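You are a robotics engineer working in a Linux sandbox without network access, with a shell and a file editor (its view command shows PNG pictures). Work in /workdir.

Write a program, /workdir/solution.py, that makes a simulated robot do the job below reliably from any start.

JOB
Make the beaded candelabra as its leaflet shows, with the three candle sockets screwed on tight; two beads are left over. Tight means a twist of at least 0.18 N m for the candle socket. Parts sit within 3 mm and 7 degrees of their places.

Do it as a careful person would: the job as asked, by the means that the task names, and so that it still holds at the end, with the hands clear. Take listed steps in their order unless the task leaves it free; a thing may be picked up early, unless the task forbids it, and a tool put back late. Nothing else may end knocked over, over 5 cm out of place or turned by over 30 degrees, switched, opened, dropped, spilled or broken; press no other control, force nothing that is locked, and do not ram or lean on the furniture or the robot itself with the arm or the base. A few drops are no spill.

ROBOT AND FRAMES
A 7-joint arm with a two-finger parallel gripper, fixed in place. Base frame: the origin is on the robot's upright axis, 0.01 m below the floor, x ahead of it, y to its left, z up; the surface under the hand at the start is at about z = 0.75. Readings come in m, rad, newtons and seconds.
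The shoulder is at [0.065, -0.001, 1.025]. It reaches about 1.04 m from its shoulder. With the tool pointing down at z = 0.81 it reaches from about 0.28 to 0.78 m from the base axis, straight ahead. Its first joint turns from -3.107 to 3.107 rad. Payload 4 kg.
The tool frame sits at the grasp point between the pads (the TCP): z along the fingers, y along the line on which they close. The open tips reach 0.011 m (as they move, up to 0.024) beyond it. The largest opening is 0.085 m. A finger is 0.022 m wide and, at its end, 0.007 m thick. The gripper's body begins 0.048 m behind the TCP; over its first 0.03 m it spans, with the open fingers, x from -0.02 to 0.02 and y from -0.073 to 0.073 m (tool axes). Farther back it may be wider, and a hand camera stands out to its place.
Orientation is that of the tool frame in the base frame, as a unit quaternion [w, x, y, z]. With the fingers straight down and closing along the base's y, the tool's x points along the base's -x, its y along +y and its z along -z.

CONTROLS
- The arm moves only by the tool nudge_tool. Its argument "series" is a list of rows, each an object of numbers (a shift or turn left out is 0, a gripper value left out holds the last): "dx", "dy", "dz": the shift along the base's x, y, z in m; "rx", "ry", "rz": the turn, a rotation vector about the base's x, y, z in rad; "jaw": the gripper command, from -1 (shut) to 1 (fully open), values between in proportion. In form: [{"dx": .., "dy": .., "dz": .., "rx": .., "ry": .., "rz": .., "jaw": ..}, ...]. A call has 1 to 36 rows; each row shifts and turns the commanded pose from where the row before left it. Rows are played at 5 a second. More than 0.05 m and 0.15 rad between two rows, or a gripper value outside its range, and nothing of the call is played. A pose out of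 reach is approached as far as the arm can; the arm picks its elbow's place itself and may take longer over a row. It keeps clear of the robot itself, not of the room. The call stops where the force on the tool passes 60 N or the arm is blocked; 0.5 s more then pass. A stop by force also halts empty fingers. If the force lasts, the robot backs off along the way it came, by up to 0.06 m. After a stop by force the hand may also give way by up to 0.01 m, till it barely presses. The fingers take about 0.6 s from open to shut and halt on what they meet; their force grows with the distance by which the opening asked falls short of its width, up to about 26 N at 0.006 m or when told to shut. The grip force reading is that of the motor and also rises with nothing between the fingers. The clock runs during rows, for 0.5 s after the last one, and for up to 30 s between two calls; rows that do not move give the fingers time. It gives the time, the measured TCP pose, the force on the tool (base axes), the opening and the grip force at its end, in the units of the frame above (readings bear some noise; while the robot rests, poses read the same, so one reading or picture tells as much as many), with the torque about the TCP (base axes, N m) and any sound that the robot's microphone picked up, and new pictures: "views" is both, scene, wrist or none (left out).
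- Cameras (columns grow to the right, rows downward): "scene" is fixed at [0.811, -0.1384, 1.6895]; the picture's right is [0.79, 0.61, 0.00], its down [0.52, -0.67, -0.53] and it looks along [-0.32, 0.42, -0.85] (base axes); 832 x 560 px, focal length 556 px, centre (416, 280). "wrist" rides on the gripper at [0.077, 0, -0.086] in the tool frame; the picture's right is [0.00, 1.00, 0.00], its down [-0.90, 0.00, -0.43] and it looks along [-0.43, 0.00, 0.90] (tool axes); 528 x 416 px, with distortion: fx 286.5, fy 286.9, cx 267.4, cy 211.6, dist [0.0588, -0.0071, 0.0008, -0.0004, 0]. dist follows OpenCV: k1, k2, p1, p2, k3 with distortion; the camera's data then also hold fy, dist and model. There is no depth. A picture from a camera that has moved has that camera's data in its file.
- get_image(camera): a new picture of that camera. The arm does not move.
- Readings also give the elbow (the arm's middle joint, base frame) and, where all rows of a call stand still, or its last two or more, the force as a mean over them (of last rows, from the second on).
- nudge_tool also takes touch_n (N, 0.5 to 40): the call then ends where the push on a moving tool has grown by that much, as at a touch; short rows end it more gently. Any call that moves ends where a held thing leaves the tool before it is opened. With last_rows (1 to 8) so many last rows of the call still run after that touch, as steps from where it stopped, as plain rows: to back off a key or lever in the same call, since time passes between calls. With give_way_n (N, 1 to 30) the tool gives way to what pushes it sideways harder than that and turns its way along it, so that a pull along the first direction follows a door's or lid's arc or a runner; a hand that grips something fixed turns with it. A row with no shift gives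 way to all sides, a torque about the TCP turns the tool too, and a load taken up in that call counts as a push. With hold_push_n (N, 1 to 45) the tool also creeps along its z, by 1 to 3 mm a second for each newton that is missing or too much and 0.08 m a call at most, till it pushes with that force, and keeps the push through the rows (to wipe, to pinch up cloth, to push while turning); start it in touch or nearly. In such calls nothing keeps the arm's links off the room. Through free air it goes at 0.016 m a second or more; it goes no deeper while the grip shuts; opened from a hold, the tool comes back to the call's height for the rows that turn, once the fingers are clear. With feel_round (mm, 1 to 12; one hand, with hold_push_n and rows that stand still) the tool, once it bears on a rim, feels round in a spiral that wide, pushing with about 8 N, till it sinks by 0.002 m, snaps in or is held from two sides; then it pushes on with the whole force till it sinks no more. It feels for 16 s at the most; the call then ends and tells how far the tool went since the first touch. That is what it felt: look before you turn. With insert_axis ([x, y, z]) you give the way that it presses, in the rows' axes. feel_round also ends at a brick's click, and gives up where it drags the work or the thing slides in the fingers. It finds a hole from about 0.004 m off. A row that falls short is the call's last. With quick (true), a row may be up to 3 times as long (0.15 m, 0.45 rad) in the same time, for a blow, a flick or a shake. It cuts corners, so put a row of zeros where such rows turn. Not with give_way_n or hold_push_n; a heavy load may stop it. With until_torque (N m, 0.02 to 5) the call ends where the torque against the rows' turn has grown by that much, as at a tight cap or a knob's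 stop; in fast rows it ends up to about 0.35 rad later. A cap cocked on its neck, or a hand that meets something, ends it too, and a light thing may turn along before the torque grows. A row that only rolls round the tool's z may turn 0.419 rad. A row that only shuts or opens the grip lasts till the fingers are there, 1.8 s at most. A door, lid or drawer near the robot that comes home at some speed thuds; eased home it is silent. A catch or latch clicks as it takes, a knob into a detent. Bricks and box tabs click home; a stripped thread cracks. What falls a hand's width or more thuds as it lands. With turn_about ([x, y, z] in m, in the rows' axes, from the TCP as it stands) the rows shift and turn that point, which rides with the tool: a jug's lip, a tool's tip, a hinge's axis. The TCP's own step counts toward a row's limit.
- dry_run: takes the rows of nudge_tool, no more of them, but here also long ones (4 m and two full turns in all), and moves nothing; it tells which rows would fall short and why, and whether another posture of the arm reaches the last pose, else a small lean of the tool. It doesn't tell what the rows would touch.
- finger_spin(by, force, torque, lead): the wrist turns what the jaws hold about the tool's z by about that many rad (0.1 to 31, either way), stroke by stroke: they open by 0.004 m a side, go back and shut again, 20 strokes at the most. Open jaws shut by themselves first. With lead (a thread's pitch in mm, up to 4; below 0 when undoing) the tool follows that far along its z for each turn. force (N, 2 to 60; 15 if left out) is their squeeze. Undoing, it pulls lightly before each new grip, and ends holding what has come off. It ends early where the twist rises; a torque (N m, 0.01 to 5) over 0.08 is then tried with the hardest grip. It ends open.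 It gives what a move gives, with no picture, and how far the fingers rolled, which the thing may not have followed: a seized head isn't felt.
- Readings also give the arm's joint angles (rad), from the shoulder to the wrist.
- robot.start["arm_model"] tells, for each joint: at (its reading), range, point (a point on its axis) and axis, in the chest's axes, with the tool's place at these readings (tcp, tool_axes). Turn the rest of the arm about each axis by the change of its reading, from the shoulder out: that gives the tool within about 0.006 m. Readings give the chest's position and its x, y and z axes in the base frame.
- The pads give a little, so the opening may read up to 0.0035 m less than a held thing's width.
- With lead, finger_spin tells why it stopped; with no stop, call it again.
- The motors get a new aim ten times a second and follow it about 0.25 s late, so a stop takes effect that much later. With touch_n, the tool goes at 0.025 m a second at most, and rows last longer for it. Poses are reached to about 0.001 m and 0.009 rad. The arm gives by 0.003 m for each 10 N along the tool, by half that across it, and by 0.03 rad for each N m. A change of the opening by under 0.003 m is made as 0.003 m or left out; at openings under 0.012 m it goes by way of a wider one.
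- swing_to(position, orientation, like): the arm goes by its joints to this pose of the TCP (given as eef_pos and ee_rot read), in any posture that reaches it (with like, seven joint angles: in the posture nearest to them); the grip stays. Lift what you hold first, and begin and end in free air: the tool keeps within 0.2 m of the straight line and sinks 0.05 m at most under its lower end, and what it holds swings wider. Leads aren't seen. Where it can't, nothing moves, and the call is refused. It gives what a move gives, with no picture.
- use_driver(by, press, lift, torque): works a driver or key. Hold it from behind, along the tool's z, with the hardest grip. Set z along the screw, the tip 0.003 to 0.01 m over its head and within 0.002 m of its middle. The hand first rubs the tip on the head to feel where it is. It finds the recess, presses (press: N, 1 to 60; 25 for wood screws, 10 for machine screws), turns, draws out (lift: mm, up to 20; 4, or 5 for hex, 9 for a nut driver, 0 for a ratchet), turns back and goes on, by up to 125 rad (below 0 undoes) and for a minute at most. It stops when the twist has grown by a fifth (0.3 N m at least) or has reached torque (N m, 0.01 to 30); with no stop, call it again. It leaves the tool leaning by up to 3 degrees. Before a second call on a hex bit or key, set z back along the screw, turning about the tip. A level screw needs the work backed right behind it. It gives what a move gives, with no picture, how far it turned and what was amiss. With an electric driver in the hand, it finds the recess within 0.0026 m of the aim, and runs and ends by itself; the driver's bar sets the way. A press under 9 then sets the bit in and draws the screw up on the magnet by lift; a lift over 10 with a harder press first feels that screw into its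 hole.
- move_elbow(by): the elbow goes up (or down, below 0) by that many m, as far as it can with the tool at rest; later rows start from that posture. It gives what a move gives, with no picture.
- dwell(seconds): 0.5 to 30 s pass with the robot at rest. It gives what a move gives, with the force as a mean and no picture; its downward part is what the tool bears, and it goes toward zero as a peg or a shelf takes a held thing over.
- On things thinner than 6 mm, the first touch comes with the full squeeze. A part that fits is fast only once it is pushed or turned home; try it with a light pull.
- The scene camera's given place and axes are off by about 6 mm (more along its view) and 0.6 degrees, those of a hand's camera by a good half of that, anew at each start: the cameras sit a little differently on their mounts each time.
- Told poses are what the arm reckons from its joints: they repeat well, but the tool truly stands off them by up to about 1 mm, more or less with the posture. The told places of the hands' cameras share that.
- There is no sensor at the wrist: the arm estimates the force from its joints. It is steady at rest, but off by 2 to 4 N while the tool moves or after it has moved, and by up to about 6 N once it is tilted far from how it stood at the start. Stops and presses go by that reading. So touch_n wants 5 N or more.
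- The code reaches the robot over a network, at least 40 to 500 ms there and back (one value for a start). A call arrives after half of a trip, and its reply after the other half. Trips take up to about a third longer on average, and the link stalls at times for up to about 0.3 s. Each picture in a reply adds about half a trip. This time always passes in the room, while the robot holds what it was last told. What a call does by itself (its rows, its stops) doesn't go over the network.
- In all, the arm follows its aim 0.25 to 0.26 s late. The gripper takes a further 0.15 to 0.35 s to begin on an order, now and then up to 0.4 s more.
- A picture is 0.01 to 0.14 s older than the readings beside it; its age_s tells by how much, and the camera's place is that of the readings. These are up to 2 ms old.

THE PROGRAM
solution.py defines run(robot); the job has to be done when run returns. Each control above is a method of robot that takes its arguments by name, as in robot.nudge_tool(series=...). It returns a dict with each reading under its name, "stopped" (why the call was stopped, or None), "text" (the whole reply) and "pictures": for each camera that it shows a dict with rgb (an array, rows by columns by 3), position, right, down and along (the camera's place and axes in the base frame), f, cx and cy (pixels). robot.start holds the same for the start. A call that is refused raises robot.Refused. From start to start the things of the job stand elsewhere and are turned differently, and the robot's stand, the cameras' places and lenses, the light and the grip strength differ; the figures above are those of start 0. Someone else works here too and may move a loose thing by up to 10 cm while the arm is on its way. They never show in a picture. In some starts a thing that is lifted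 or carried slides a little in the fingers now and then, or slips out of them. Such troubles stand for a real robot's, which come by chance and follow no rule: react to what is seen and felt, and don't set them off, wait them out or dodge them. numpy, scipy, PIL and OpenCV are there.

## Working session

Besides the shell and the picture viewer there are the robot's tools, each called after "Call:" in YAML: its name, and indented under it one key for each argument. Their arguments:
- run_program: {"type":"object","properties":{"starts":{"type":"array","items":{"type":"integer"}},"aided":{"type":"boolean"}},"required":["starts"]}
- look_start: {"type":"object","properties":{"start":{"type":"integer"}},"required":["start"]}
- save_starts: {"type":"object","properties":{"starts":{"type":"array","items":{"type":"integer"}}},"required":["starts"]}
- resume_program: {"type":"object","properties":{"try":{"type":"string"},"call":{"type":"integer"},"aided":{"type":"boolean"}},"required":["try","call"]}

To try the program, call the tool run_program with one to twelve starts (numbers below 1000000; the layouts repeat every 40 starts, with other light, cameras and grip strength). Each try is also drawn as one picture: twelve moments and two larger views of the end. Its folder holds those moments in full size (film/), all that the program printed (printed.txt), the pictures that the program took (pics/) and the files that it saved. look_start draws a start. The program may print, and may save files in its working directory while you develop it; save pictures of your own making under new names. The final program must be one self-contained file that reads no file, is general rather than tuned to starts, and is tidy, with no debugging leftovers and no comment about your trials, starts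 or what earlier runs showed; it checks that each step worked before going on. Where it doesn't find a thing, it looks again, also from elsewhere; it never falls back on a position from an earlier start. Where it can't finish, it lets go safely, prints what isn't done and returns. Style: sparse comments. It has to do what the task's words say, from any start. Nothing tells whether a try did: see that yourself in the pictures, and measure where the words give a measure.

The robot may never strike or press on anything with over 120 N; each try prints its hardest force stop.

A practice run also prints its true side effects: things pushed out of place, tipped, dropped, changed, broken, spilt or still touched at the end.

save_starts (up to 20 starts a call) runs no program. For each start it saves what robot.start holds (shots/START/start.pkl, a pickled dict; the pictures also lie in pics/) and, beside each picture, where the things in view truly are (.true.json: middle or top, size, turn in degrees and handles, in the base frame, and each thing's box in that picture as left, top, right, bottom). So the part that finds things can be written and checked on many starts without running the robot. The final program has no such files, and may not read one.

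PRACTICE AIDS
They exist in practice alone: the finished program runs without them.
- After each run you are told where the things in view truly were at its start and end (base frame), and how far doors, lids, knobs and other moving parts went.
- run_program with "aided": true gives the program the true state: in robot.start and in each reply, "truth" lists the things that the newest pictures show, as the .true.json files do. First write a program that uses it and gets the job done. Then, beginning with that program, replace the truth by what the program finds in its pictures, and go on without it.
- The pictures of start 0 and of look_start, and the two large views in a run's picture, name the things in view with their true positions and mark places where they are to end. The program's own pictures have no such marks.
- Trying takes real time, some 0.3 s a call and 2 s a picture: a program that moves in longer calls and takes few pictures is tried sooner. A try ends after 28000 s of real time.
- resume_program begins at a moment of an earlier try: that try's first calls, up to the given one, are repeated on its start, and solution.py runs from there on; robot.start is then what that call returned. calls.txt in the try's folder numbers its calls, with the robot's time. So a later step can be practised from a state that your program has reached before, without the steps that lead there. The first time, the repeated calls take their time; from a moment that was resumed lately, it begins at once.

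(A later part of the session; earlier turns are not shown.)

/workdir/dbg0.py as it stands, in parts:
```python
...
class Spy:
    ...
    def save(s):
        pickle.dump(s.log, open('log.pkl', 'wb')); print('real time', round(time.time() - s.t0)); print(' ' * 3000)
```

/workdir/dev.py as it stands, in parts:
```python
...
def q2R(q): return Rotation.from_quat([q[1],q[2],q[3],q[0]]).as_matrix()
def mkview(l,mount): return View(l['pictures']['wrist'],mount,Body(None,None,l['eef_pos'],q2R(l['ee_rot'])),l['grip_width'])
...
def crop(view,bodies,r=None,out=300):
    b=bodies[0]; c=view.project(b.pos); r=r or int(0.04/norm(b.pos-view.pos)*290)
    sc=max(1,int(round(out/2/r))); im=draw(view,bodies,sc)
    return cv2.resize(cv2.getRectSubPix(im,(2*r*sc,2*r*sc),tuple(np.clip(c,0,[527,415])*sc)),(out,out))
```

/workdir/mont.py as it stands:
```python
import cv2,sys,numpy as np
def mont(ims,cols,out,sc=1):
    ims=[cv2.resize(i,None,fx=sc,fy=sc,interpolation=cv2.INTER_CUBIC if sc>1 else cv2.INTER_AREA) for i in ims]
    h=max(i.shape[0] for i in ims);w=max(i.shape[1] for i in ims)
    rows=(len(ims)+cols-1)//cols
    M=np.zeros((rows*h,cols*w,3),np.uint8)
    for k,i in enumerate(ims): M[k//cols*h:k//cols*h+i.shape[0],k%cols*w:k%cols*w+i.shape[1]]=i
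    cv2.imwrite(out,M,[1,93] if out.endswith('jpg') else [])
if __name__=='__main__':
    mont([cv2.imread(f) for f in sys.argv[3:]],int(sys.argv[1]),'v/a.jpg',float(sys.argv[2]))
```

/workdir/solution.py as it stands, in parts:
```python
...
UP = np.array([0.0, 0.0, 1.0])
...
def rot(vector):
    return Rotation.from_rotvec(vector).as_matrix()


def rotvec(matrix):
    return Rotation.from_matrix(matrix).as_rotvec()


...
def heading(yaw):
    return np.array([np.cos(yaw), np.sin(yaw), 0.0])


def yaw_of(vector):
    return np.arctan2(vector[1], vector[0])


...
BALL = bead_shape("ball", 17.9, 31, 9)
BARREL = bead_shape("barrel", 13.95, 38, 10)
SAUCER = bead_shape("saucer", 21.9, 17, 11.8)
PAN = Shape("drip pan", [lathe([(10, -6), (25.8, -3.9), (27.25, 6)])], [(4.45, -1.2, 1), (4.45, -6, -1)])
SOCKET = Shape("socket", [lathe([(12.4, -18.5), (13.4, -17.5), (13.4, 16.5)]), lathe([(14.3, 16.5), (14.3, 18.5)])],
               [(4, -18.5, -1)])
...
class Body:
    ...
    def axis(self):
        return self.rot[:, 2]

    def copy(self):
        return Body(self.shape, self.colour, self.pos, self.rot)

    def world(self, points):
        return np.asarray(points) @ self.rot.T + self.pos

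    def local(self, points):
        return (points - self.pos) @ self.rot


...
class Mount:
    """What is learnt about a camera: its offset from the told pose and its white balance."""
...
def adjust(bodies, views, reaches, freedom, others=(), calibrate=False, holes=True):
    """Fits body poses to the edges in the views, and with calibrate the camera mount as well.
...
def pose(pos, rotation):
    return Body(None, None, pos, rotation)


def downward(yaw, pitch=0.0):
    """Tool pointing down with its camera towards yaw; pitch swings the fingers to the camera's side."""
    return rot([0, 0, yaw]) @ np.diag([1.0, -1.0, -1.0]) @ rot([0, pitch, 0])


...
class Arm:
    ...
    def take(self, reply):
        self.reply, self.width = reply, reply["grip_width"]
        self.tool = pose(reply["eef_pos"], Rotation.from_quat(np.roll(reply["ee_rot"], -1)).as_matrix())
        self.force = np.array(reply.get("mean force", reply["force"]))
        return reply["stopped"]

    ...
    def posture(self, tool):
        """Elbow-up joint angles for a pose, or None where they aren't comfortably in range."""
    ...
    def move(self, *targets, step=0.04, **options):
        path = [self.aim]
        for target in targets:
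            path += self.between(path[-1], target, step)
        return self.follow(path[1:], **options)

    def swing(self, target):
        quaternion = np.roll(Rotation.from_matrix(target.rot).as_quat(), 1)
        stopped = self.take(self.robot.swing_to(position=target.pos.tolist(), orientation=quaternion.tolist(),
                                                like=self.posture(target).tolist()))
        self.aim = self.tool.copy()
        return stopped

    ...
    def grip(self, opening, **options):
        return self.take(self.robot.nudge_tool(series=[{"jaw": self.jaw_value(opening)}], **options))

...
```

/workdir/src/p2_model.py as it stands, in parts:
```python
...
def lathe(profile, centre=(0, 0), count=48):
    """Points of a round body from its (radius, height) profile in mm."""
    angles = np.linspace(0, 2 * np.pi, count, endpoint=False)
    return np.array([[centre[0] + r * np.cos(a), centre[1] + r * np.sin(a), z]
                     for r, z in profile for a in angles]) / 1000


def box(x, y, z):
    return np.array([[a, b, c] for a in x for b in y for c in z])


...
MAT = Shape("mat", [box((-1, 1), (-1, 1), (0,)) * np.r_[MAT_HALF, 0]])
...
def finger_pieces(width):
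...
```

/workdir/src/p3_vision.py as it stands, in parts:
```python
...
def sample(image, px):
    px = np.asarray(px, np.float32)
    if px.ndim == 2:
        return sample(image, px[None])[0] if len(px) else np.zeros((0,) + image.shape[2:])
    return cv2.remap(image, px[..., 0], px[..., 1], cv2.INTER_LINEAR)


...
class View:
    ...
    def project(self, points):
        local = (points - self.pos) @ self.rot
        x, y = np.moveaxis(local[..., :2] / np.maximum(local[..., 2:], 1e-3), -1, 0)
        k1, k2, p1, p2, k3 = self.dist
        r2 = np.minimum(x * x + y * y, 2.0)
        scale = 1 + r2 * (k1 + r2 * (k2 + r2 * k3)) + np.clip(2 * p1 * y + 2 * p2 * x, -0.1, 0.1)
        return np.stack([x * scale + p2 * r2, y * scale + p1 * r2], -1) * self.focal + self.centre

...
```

```bash
cd /workdir; cut -c1-160 runs/006_start1/printed.txt
```

```text
  #1 nudge 13  t=3.2 p=[0.1376, 0.5184, 1.0251] F=[1.4, -2.5, 0.4] w=0.0851   real=1.5
       err [-0.4  0.5 -0.6] [-1.1  4.3 -4.9] [ 1.58  0.54  0.29  1.21 -0.15  1.41  0.12]
[ 1.4211  0.5328  0.      1.2046 -0.      1.4042  0.0017]
  #2 nudge 2  t=4.2 p=[0.1375, 0.5185, 0.9749] F=[1.6, -1.6, -0.9] w=0.0851   real=0.6
       err [-0.5  0.6 -0.8] [-1.1  4.3  0.7] [ 1.6   0.57  0.31  1.32 -0.18  1.27  0.14]
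  #3 nudge 9  t=6.6 p=[0.4229, 0.3775, 1.0171] F=[1.8, -0.3, -0.2] w=0.0851   real=1.3
       err [ 0.  -0.2  0.4] [1.2 7.1 0.4] [ 0.97  0.54  0.3   1.23 -0.16  1.4   0.94]
  #4 nudge 4  t=8.0 p=[0.4227, 0.3775, 1.0048] F=[2.0, -2.0, 0.3] w=0.0851   real=1.0
       err [-0.2 -0.2  0.1] [-0.1  2.8  0.4] [ 0.97  0.55  0.3   1.26 -0.16  1.36  0.94]
  #5 nudge 4  t=9.4 p=[0.4226, 0.3773, 0.9933] F=[1.2, -2.5, -0.6] w=0.0851   real=0.7
       err [-0.3 -0.4  0.6] [-0.1  2.8  0.4] [ 0.97  0.56  0.3   1.29 -0.16  1.32  0.94]
  #6 nudge 9 {'touch_n': 6} t=12.0 p=[0.4228, 0.3778, 0.9812] F=[1.1, -2.2, -1.4] w=0.0851   real=1.3
       err [-0.1  0.1  0.5] [-0.1  2.8  0.4] [ 0.99  0.56  0.32  1.31 -0.18  1.29  0.96]
  #7 nudge 4  t=13.4 p=[0.4228, 0.3777, 1.0182] F=[1.0, -1.1, -1.9] w=0.0851   real=0.9
       err [-0.1  0.   1.5] [-0.1  2.8  0.4] [ 0.98  0.54  0.32  1.23 -0.17  1.4   0.95]
  #8 nudge 4  t=14.8 p=[0.423, 0.3777, 1.0046] F=[-0.3, -3.0, 0.5] w=0.0851   real=0.7
       err [ 0.1  0.  -0.1] [-0.1  2.8  0.4] [ 0.98  0.55  0.32  1.26 -0.17  1.36  0.95]
  #9 nudge 4  t=16.2 p=[0.4231, 0.3776, 0.9932] F=[0.1, -2.6, 0.2] w=0.0851   real=0.7
       err [ 0.2 -0.1  0.5] [-0.1  2.8  0.4] [ 0.98  0.56  0.31  1.28 -0.17  1.33  0.95]
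  #10 nudge 9 {'touch_n': 6} t=18.7 p=[0.4226, 0.3777, 0.9816] F=[1.4, -2.9, 0.7] w=0.0851   real=1.2
       err [-0.3  0.   0.9] [-0.1  2.8  0.4] [ 0.98  0.56  0.31  1.31 -0.17  1.29  0.95]
  #11 nudge 4  t=20.1 p=[0.4226, 0.3779, 1.0181] F=[1.1, -1.9, -0.3] w=0.0851   real=0.9
       err [-0.3  0.2  1.4] [-0.1  2.8 -1.1] [ 0.97  0.54  0.3   1.23 -0.16  1.4   0.94]
  #12 swing 0  t=21.8 p=[0.4226, 0.3778, 1.0168] F=[0.2, -1.3, -0.1] w=0.0851   real=0.9
[-0.0003  0.0001  0.0001] [-0.0001  0.0028  0.0004] [0.792, 0.538, -0.019, 1.223, 0.009, 1.381, 0.812] [ 0.8046  0.5383  0.      1.2241 -0.002   1.3812  0.8189]
  #13 nudge 4  t=23.2 p=[0.4237, 0.3775, 1.0047] F=[0.7, -1.1, 1.0] w=0.0851   real=0.7
       err [ 0.8 -0.2 -0. ] [-1.5  1.4  0.4] [ 0.79  0.55 -0.02  1.25  0.01  1.35  0.81]
  #14 nudge 4  t=24.6 p=[0.4235, 0.3777, 0.9923] F=[-0.2, -2.1, 0.0] w=0.0851   real=0.7
       err [ 0.6  0.  -0.4] [-1.5  4.2  0.4] [ 0.79  0.56 -0.02  1.28  0.01  1.31  0.81]
  #15 nudge 9 {'touch_n': 6} t=27.0 p=[0.4237, 0.378, 0.9806] F=[0.8, -2.9, -0.4] w=0.0851   real=1.4
       err [ 0.8  0.3 -0.1] [-1.5  4.2  0.4] [ 0.79  0.56 -0.02  1.3   0.01  1.28  0.81]
  #16 dwell 0 {'seconds': 2} t=29.6 p=[0.4237, 0.3781, 0.9809] F=[0.8, -2.8, -0.3] w=0.0851   real=1.2
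       err [0.8 0.4 0.2] [-1.5  1.4  0.4] [ 0.79  0.56 -0.02  1.3   0.01  1.28  0.81]
  #17 nudge 4  t=31.1 p=[0.423, 0.3772, 1.0176] F=[-0.1, -2.2, -0.4] w=0.0851   real=0.8
       err [ 0.1 -0.5  0.9] [-0.1  2.8  0.4] [ 0.79  0.54 -0.03  1.22  0.01  1.38  0.81]
  #18 nudge 4  t=32.5 p=[0.4238, 0.3775, 0.9867] F=[-0.8, -0.4, -0.3] w=0.0851   real=0.7
       err [ 0.9 -0.2 -0. ] [-1.5  4.2 -1.1] [ 0.78  0.56 -0.03  1.29  0.02  1.3   0.81]
  #19 dwell 0 {'seconds': 2} t=35.1 p=[0.4238, 0.3776, 0.9872] F=[-0.9, -0.4, -0.3] w=0.0851   real=1.2
       err [ 0.9 -0.1  0.5] [-1.5  1.4  0.4] [ 0.78  0.56 -0.03  1.29  0.02  1.3   0.81]
  #20 nudge 3  t=36.3 p=[0.4386, 0.3641, 0.9872] F=[0.3, 0.5, -0.7] w=0.0851   real=0.7
       err [1.04 0.   0.5 ] [-1.5  4.2 -1.1] [ 0.74  0.56 -0.03  1.28  0.01  1.3   0.85]
  #21 nudge 3  t=37.5 p=[0.4231, 0.3782, 0.9871] F=[1.4, -2.7, -0.9] w=0.0851   real=0.6
       err [0.2 0.5 0.4] [-1.5  1.4  0.4] [ 0.78  0.56 -0.04  1.29  0.02  1.3   0.8 ]
  #22 dwell 0 {'seconds': 2} t=40.1 p=[0.4233, 0.3779, 0.9871] F=[1.4, -2.6, -0.9] w=0.0851   real=1.2
       err [0.4 0.2 0.4] [-1.5  1.4  0.4] [ 0.78  0.56 -0.04  1.29  0.02  1.3   0.81]
  #23 nudge 22  t=45.3 p=[0.4231, 0.3782, 1.0176] F=[1.0, -4.1, 0.6] w=0.0851   real=2.7
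       err [0.2 0.5 0.9] [ 0.1 -1.2 -1.7] [ 1.57  0.71  0.74  1.31  0.25  1.32 -1.7 ]
[ 1.1791  0.6345  0.      1.2948  0.6702  1.4721 -2.0152]
  #24 swing 0  t=48.0 p=[0.4227, 0.3771, 1.0163] F=[1.3, -5.1, 0.9] w=0.0851   real=1.5
[-0.0002 -0.0006 -0.0004] [ 0.0007  0.0006 -0.0019] [1.185, 0.632, 0.017, 1.299, 0.661, 1.464, -2.009] [ 1.1785  0.6339  0.      1.2968  0.6692  1.4713 -2.017 ]
  #25 nudge 3  t=49.2 p=[0.4236, 0.3779, 1.0052] F=[0.2, -3.3, 1.4] w=0.0851   real=0.6
       err [0.7 0.2 0.5] [ 0.7  0.6 -1.9] [ 1.19  0.64  0.02  1.31  0.66  1.44 -2.02]
real time 26
                                                                                                                                                                
```

```bash
cd /workdir; cat > exp0.py <<'E'
b=np.array([0.4229,0.3777,0.7567]); y=-0.748; u=heading(y); yv=y+np.pi/2; Z=b[2]
def setup(r):
    global robot,a
    robot=Spy(r); robot.cut=400; a=Arm(robot)
def go(p,R,**k): return a.move(pose(p,R),**k)
def fine(p,R,**k):
    go(p+0.012*UP,R)
    for h in (0.008,0.004,0):
        go(p+h*UP,R,**(k if h==0 else {})); print('       err',np.round((a.tool.pos-p-h*UP)*1000,2),np.round(rotvec(a.tool.rot@R.T)*1000,1))
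        a.aim=a.tool.copy()
def pick(c,up,R,op):
    c=np.array(c); p=c-R[:,2]*up
    go(np.r_[p[:2],Z+0.24],R,opening=op); go(p+0.04*UP,R,views='wrist'); go(p,R,step=0.012); a.grip(0); go(np.r_[p[:2],Z+0.24],R,views='wrist')
rod=b+0.085*u+0.125*UP; RI=downward(yv-0.8)
def thread(d,down,op):
    go(np.r_[rod[:2],Z+0.24],RI); a.swing(a.aim)
    fine(rod+(d+0.003)*UP,RI,views='wrist')
    go(rod+(d-down)*UP,RI,step=0.003,touch_n=8)
    a.grip(op); go(np.r_[rod[:2],Z+0.24],RI,views='wrist')
E
cat src/p[1-4]*.py dbg0.py exp0.py > solution.py; cat >> solution.py <<'E'
def run(r):
    setup(r)
    ax=np.array([-0.0894,-0.996,0]); c=np.array([0.3813,0.235,0.77])
    R=downward(yaw_of(-ax),np.radians(50))
    pick(c+0.004*ax,0.019,R,0.05)
    R2=downward(yv-2.3,np.radians(-40)); s=np.array([0.36,0.22,Z+0.0185])
    p=s+0.004*UP-R2[:,2]*0.019; print(a.posture(pose(p,R2)))
    go(np.r_[p[:2],Z+0.24],R2); go(p+0.01*UP,R2,views='both'); go(p-0.003*UP,R2,step=0.002,touch_n=5,views='both'); a.grip(0.05); go(p+0.1*UP,R2,views='both')
    go(p+0.22*UP,R2)
    R=downward(yv+0.7)
    pick([0.173,0.601,0.7655],0.0165,R,0.06); thread(0.0165+0.0085,0.065,0.056)
    pick([0.2257,0.657,0.7729],0.015,R,0.052); thread(0.015+0.016,0.07,0.048)
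    pick([0.179,0.3865,0.7756],0.015,R,0.045); thread(0.015+0.019,0.052,0.04)
    pick([0.4435,0.147,0.7625],0.0165,R,0.072); thread(0.0165+0.006,0.02,0.066)
    go(s+0.2*UP,RI);go(s+0.08*UP+0.04*u,RI,views='wrist');go(s+0.08*UP-0.04*u,RI,views='both')
    robot.save()
E
```

```text
(no output)
```

Call:
run_program:
  starts: [1]
  aided: true

```text
start 1: the program ran to its end; ended at 135 s after 70 calls; force stops 0; side effects: none; picture: runs/007_start1/film.png
truly, at the start (base frame, m): teal saucer bead middle [0.173, 0.601, 0.765], turned -43.0 degrees; pink ball bead middle [0.338, 0.554, 0.773], turned -43.0 degrees; cream barrel bead middle [0.067, 0.498, 0.776], turned -92.0 degrees; drip pan middle [0.564, 0.267, 0.763], turned 162.0 degrees; purple barrel bead middle [0.138, 0.517, 0.776], turned -95.0 degrees; cream saucer bead middle [0.122, 0.435, 0.765], turned -43.0 degrees; teal ball bead middle [0.282, 0.604, 0.773], turned -43.0 degrees; pink saucer bead middle [0.222, 0.533, 0.765], turned -159.0 degrees; cream ball bead middle [0.271, 0.487, 0.773], turned 157.0 degrees; drip pan middle [0.581, 0.06, 0.763], turned 89.0 degrees; teal saucer bead middle [0.186, 0.477, 0.765], turned 140.0 degrees; pink ball bead middle [0.226, 0.656, 0.773], turned -43.0 degrees; cream barrel bead middle [0.179, 0.386, 0.776], turned -43.0 degrees; drip pan middle [0.444, 0.147, 0.763], turned 59.0 degrees; candle socket middle [0.448, 0.243, 0.77], turned -59.0 degrees; candle socket middle [0.382, 0.235, 0.77], turned 85.0 degrees
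truly, at the end (base frame, m): teal saucer bead middle [0.485, 0.319, 0.787], turned -134.0 degrees; cream barrel bead middle [0.067, 0.498, 0.776], turned -92.0 degrees; drip pan middle [0.564, 0.267, 0.763], turned 162.0 degrees; purple barrel bead middle [0.138, 0.517, 0.776], turned -95.0 degrees; cream saucer bead middle [0.122, 0.435, 0.765], turned -43.0 degrees; pink saucer bead middle [0.222, 0.533, 0.765], turned -159.0 degrees; cream ball bead middle [0.271, 0.487, 0.773], turned 157.0 degrees; drip pan middle [0.581, 0.06, 0.763], turned 89.0 degrees; teal saucer bead middle [0.186, 0.477, 0.765], turned 140.0 degrees; pink ball bead middle [0.485, 0.32, 0.811], turned -132.0 degrees; cream barrel bead middle [0.485, 0.32, 0.846], turned -134.0 degrees; drip pan middle [0.485, 0.32, 0.871], turned -24.0 degrees; candle socket middle [0.451, 0.245, 0.77], turned 27.0 degrees; candle socket middle [0.36, 0.218, 0.775], turned -80.0 degrees; candle socket middle [0.742, 0.134, 0.76], turned -41.0 degrees; pink barrel bead middle [0.25, 0.326, 0.776], turned -43.0 degrees
```

```bash
cd /workdir; grep -B1 -A1 "touch_n" runs/007_start1/printed.txt | sed 's/: the force on the tool.*tool got//' | cut -c1-200; P=runs/007_start1/pics; python3 mont.py 6 0.6 $(ls $P/*wrist.png | tail -n +2)
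```

```text
  #7 nudge 6 {'views': 'both'} t=21.6 p=[0.3596, 0.2066, 0.8025] F=[-0.9, 0.9, -1.7] w=0.0277   real=2.5
  #8 nudge 8 {'touch_n': 5, 'views': 'both'} t=23.6 p=[0.3603, 0.2068, 0.7952] F=[-0.3, 1.0, -0.4] w=0.0277 stopped in row 6  real=3.7
  #9 nudge 1  t=24.9 p=[0.3603, 0.2068, 0.7952] F=[-0.2, 1.0, -0.5] w=0.0505   real=2.6
--
       err [-0.01  0.21 -0.  ] [ 0.  -4.  -4.8]
  #23 nudge 23 {'touch_n': 8} t=52.0 p=[0.4858, 0.3199, 0.8958] F=[1.5, -2.9, 0.1] w=0.0436 stopped in row 8  real=4.8
  #24 nudge 1  t=53.2 p=[0.4857, 0.3201, 0.896] F=[1.8, -2.5, 0.1] w=0.0564   real=2.5
--
       err [ 0.69 -0.39  0.2 ] [-6.1  5.9 -0.8]
  #37 nudge 25 {'touch_n': 8} t=79.0 p=[0.4859, 0.32, 0.8438] F=[1.9, -3.2, 1.7] w=0.0356   real=5.9
  #38 nudge 1  t=80.2 p=[0.4858, 0.32, 0.8437] F=[1.8, -3.1, 1.8] w=0.0479   real=1.4
--
       err [-0.31 -0.39  0.1 ] [-3.9 -6.   3.2]
  #51 nudge 19 {'touch_n': 8} t=103.4 p=[0.4853, 0.3198, 0.864] F=[1.1, -1.2, 0.4] w=0.0277   real=9.0
  #52 nudge 1  t=104.6 p=[0.4853, 0.3198, 0.864] F=[1.1, -1.3, 0.5] w=0.0399   real=2.8
--
       err [ 0.99  0.41 -0.1 ] [ 2.   4.  -2.8]
  #65 nudge 8 {'touch_n': 8} t=126.8 p=[0.4852, 0.3199, 0.8883] F=[2.1, -1.8, 2.2] w=0.0535 stopped in row 8  real=8.8
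  #66 nudge 1  t=128.4 p=[0.4852, 0.3199, 0.8883] F=[2.1, -1.8, 1.6] w=0.0657   real=5.1
```

View /workdir/v/a.jpg

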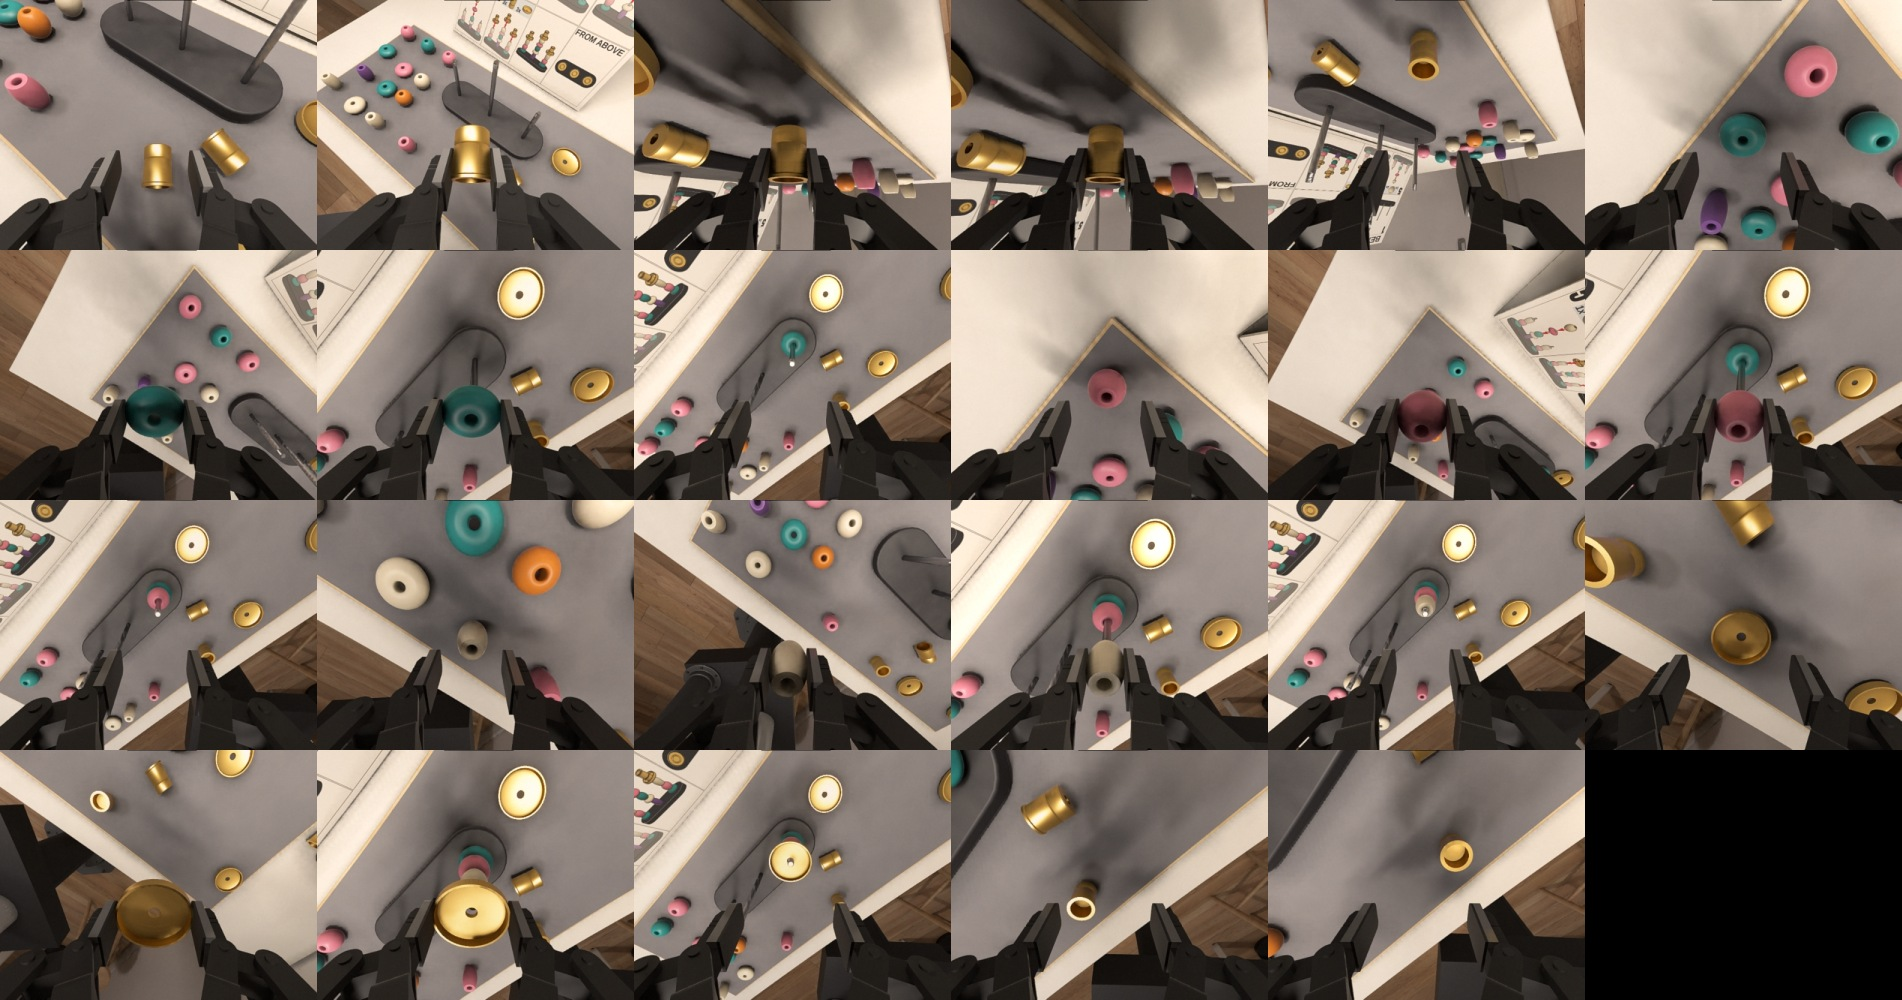

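```bash
cd /workdir; cat > t7.py <<'E'
from dev import *
L=[l for _,_,l in pickle.load(open('runs/007_start1/log.pkl','rb'))]
m=Mount(); _,m.gain,J,BB=pickle.load(open('cal2.pkl','rb')); m.offset=np.array([4.09,-2.45,0.55,3.4,-2.95,-3.8])/1000
V=[mkview(l,m) for l in L[1:] if l.get('pictures')]
s=Body(SOCKET,'gold',[0.36,0.218,0.775]); adjust([s],V[-2:],[6,3,2,2],[.003]*3+[1e-4]*3); print(s.pos)
ims=[]
for i,sh,c,z,R in ((1,SOCKET,'gold',.021,rot([0,np.radians(220),0])),(6,SAUCER,'teal',.0165,None),(7,SAUCER,'teal',.0165,None),(10,BALL,'pink',.015,None),(11,BALL,'pink',.015,None),(14,BARREL,'cream',.015,None),(15,BARREL,'cream',.015,None),(18,PAN,'gold',.0165,None),(19,PAN,'gold',.0165,None)):
    v=V[i]; b=Body(sh,c,v.tool.world([0,0,z]),np.eye(3) if R is None else v.tool.rot@R)
    K=np.kron(np.eye(2),v.tool.rot); C=K@np.diag(np.array([.002,.002,.002,.01,.1,.01])**2)@K.T
    adjust([b],[v],[8,5,3,2,2],C); print(b,v.tool.local(b.pos)*1000,b.axis@v.tool.rot); ims.append(crop(v,[b],r=80,out=320))
mont(ims,5,'v/a.jpg')
E
python3 t7.py
cat src/p[1-4]*.py dbg0.py exp0.py > solution.py; cat >> solution.py <<'E'
def run(r):
    r.start['arm_model']=r.start.get('arm_model') or {'point': [[0.06, 0.0, -0.1284], [0.0653, -0.0009, 0.0], [0.0807, 0.0518, 0.2032], [0.0836, 0.1064, 0.4064], [0.1003, 0.3098, 0.3636], [0.1118, 0.4128, 0.3418], [0.1116, 0.4129, 0.1743]],'tcp': [0.1116, 0.4129, 0.0323]}
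    setup(r)
    pick([0.36,0.2183,0.7752],0.016,RI,0.045)
    go(np.r_[rod[:2],Z+0.24],RI); a.swing(a.aim); d=0.016+0.0185
    fine(rod+(d+0.003)*UP,RI,views='wrist')
    go(rod+(d-0.01)*UP,RI,step=0.0015,touch_n=6,views='wrist')
    for i in range(3):
        a.take(robot.finger_spin(by=20,lead=1.25,torque=0.3)); print(a.reply['text'])
        robot.get_image(camera='wrist')
        if a.reply['stopped']: break
    a.aim=a.tool.copy()
    go(a.aim.pos+0.05*UP,a.aim.rot,views='both')
    robot.save()
E
```

```text
[0.3597 0.2183 0.7765]
gold socket [ 4.4539  0.2556 22.9285] [-0.6573 -0.0009 -0.7536]
teal saucer [-0.0085 -0.2802 18.8985] [-0.0019 -0.0024 -1.    ]
teal saucer [-0.6504 -0.3425 19.52  ] [ 0.0283  0.0018 -0.9996]
pink ball [-0.7134 -0.3586 16.714 ] [ 0.026  -0.0004 -0.9997]
pink ball [-0.0532 -0.3885 15.1575] [ 0.0221  0.0059 -0.9997]
cream barrel [ 1.0301  0.     14.7517] [ 0.0295  0.003  -0.9996]
cream barrel [ 1.2128 -0.2404 14.6177] [ 0.0347  0.004  -0.9994]
gold drip pan [ 1.2753 -0.1984 16.4129] [-0.0184  0.0021 -0.9998]
gold drip pan [ 0.3925  0.2436 16.7566] [-0.0471 -0.0051 -0.9989]
```

Call:
resume_program:
  try: "007_start1"
  call: 70
  aided: true

```text
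start 1: the program ran to its end; ended at 279 s after 17 calls; force stops 0; side effects: none; picture: runs/008_start1/film.png
truly, at the start (base frame, m): teal saucer bead middle [0.173, 0.601, 0.765], turned -43.0 degrees; pink ball bead middle [0.338, 0.554, 0.773], turned -43.0 degrees; cream barrel bead middle [0.067, 0.498, 0.776], turned -92.0 degrees; drip pan middle [0.564, 0.267, 0.763], turned 162.0 degrees; purple barrel bead middle [0.138, 0.517, 0.776], turned -95.0 degrees; cream saucer bead middle [0.122, 0.435, 0.765], turned -43.0 degrees; teal ball bead middle [0.282, 0.604, 0.773], turned -43.0 degrees; pink saucer bead middle [0.222, 0.533, 0.765], turned -159.0 degrees; cream ball bead middle [0.271, 0.487, 0.773], turned 157.0 degrees; drip pan middle [0.581, 0.06, 0.763], turned 89.0 degrees; teal saucer bead middle [0.186, 0.477, 0.765], turned 140.0 degrees; pink ball bead middle [0.226, 0.656, 0.773], turned -43.0 degrees; cream barrel bead middle [0.179, 0.386, 0.776], turned -43.0 degrees; drip pan middle [0.444, 0.147, 0.763], turned 59.0 degrees; candle socket middle [0.448, 0.243, 0.77], turned -59.0 degrees; candle socket middle [0.382, 0.235, 0.77], turned 85.0 degrees
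truly, at the end (base frame, m): teal saucer bead middle [0.485, 0.319, 0.787], turned -134.0 degrees; pink ball bead middle [0.338, 0.554, 0.773], turned -43.0 degrees; drip pan middle [0.564, 0.267, 0.763], turned 162.0 degrees; purple barrel bead middle [0.138, 0.518, 0.776], turned -95.0 degrees; cream saucer bead middle [0.122, 0.435, 0.765], turned -43.0 degrees; teal ball bead middle [0.282, 0.604, 0.773], turned -43.0 degrees; pink saucer bead middle [0.222, 0.533, 0.765], turned -159.0 degrees; cream ball bead middle [0.271, 0.487, 0.773], turned 157.0 degrees; drip pan middle [0.581, 0.06, 0.763], turned 89.0 degrees; teal saucer bead middle [0.186, 0.478, 0.765], turned 140.0 degrees; pink ball bead middle [0.486, 0.32, 0.812], turned -132.0 degrees; cream barrel bead middle [0.485, 0.32, 0.847], turned -134.0 degrees; drip pan middle [0.485, 0.32, 0.872], turned -24.0 degrees; candle socket middle [0.451, 0.245, 0.77], turned 26.0 degrees; candle socket middle [0.485, 0.32, 0.889], turned -79.0 degrees; candle socket middle [0.742, 0.134, 0.76], turned -41.0 degrees
```

```bash
cd /workdir; tail -n +9 runs/008*/printed.txt | grep -v "^chest\|^elbow\|^ee_rot\|^gripp" | cut -c1-600
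```

```text
  #9 nudge 1  t=147.3 p=[0.4847, 0.3201, 0.9268] F=[1.9, -0.7, -0.6] w=0.0271   real=0.8
       err [-0.51  0.21 -0.4 ] [-8.   1.9  5.2]
  #10 nudge 1  t=148.2 p=[0.4848, 0.3199, 0.9241] F=[2.2, -1.0, -0.6] w=0.0271   real=0.8
       err [-0.41  0.01  0.9 ] [ 4.   0.  -2.8]
  #11 nudge 2 {'views': 'wrist'} t=149.2 p=[0.4855, 0.3191, 0.9189] F=[2.7, -2.3, -0.1] w=0.0271   real=1.5
       err [ 0.29 -0.79 -0.3 ] [ 2.   0.  -2.8]
  #12 nudge 10 {'touch_n': 6, 'views': 'wrist'} t=151.7 p=[0.486, 0.3198, 0.9098] F=[2.4, -1.7, 1.3] w=0.0271 stopped in row 9: the force on the tool changed by as much as was asked; the commanded pose now lies on the row's line, as far along as the tool got  real=7.8
  #13 finge 0 {'by': 20, 'lead': 1.25, 'torque': 0.3} t=214.2 p=[0.4851, 0.3194, 0.9066] F=[1.0, -1.9, -0.7] w=0.0409  {'fingers rolled': 15.359, 'strokes': 6} real=182.0
t: 214.2
eef_pos: [0.4851, 0.3194, 0.9066]
force: [1.0, -1.9, -0.7]
mean force: [0.92, -1.98, -0.71]
ft_torque: [0.27, -0.03, 0.18]
grip_width: 0.0409
joint angles: [1.021, 0.714, 0.684, 1.419, -0.471, 1.18, -3.053]
fingers rolled: 15.359
strokes: 6
  #14 get_i 0 {'camera': 'wrist'} t=None p=None F=None w=None   real=0.8
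  #15 finge 0 {'by': 20, 'lead': 1.25, 'torque': 0.3} t=277.6 p=[0.4858, 0.3195, 0.905] F=[1.2, -2.2, -0.1] w=0.0409 the twist at the wrist rose to the torque asked for {'fingers rolled': 9.652, 'strokes': 6} real=161.5
t: 277.6
eef_pos: [0.4858, 0.3195, 0.905]
force: [1.2, -2.2, -0.1]
mean force: [1.21, -2.19, -0.16]
ft_torque: [0.28, 0.01, 0.11]
grip_width: 0.0409
joint angles: [0.668, 0.651, 0.058, 1.4, -0.051, 1.1, -0.909]
fingers rolled: 9.652
strokes: 6
stopped: the twist at the wrist rose to the torque asked for
  #16 get_i 0 {'camera': 'wrist'} t=None p=None F=None w=None   real=0.7
  #17 nudge 3 {'views': 'both'} t=279.0 p=[0.4859, 0.3191, 0.955] F=[0.3, -0.5, -1.3] w=0.0409   real=1.5
real time 370
                                                                                                                                                                                                                                                                                                                                                                                                                                                                                                                                                                                                                        
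```

View /workdir/v/a.jpg

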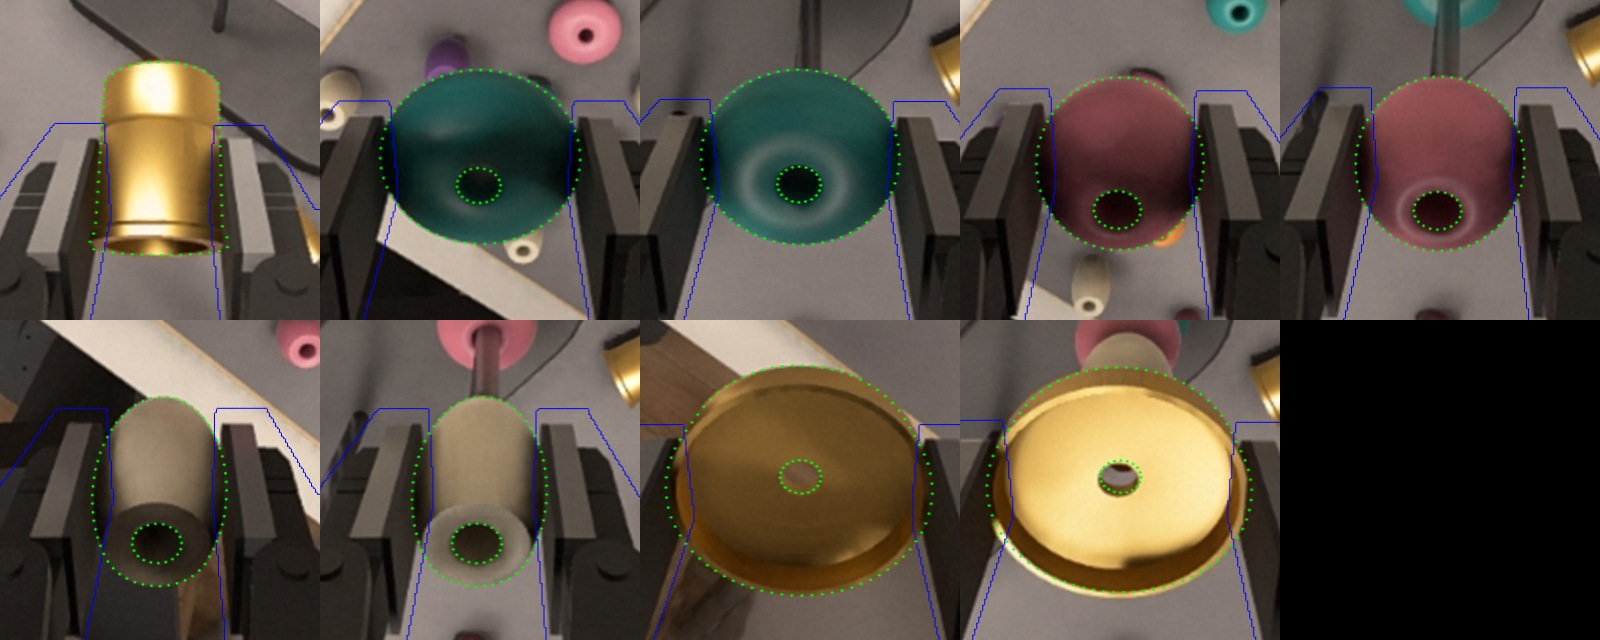

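```bash
cd /workdir; cat > t8.py <<'E'
from dev import *
from scipy.optimize import least_squares
d=pickle.load(open('shots/0/start.pkl','rb')); s=View(d['pictures']['scene'],Mount())
def corners(p):
    u=heading(p[2]); v=np.cross(UP,u); w=v*np.sin(p[5])+UP*np.cos(p[5]); c=np.r_[p[:2],0.751]
    return np.array([c-u*p[3]/2,c+u*p[3]/2,c+u*p[3]/2+w*p[4],c-u*p[3]/2+w*p[4]])
r=least_squares(lambda p:(s.project(corners(p))-[[502.5,171],[602.5,328],[739,217.5],[593,50]]).ravel(),[.7,.5,-.6,.4,.3,.5]); print(r.x,r.fun)
L=pickle.load(open('runs/004_start1/log.pkl','rb'))
m=Mount(); m.offset=np.array([4.09,-2.45,0.55,3.4,-2.95,-3.8])/1000
V=[mkview(l,m) for l in L[:5]]
d=pickle.load(open('shots/1/start.pkl','rb')); s=View(d['pictures']['scene'],Mount())
mat=Body(MAT,'dark',[0.3921,0.3449,0.7566],rot([0,0,-.748]))
ims=[]
for z in (-0.01,0.07):
  for v in (V[2],V[3],s):
    X,Y=np.meshgrid(np.arange(.3,.8,.001),np.arange(.35,-.05,-.001))
    im=sample(v.rgb[...,::-1].copy(),v.project(mat.world(np.dstack([X,Y,X*0+z]))))
    im[:,::50]=(0,0,255); im[::50]=(0,0,255); ims.append(im)
mont(ims,3,'v/a.jpg')
ims=[]
def wire(v,tool,pieces,sc=3):
    im=cv2.resize(v.rgb[...,::-1],None,fx=sc,fy=sc,interpolation=cv2.INTER_CUBIC); im=(255*(im/255.)**.6).astype('u1')
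    for p in pieces: cv2.polylines(im,[cv2.convexHull((v.project(tool.world(p))*sc).astype('i4'))],True,(0,255,0))
    return im
for i in (24,1,8,34):
    d=pickle.load(open(f'shots/{i}/start.pkl','rb')); s=View(d['pictures']['scene'],Mount()); t=pose(d['eef_pos'],q2R(d['ee_rot']))
    P=finger_pieces(.085)+[box((-.02,.02),(-.04,.04),(-.048,-.08)),lathe([(40,-78),(40,-310)]),box((-.062,-.03),(-.022,.022),(-.085,-.14)),box((-.015,.015),(-.015,.015),(-.026,.002))@rot([0,-.444,0]).T+[.0757,0,-.086],box((.03,.09),(-.048,.048),(-.135,-.17))]
    c=s.project(t.world([0,0,-.08]))*3
    ims.append(cv2.getRectSubPix(wire(s,t,P),(480,600),tuple(c)))
mont(ims,4,'v/b.jpg')
E
python3 t8.py
```

```text
[ 0.6165  0.5651 -0.5469  0.4302  0.3091  0.5088] [ 0.2245 -0.7002 -0.029   0.9294 -0.0924 -0.7554 -0.0439  0.5936]
```

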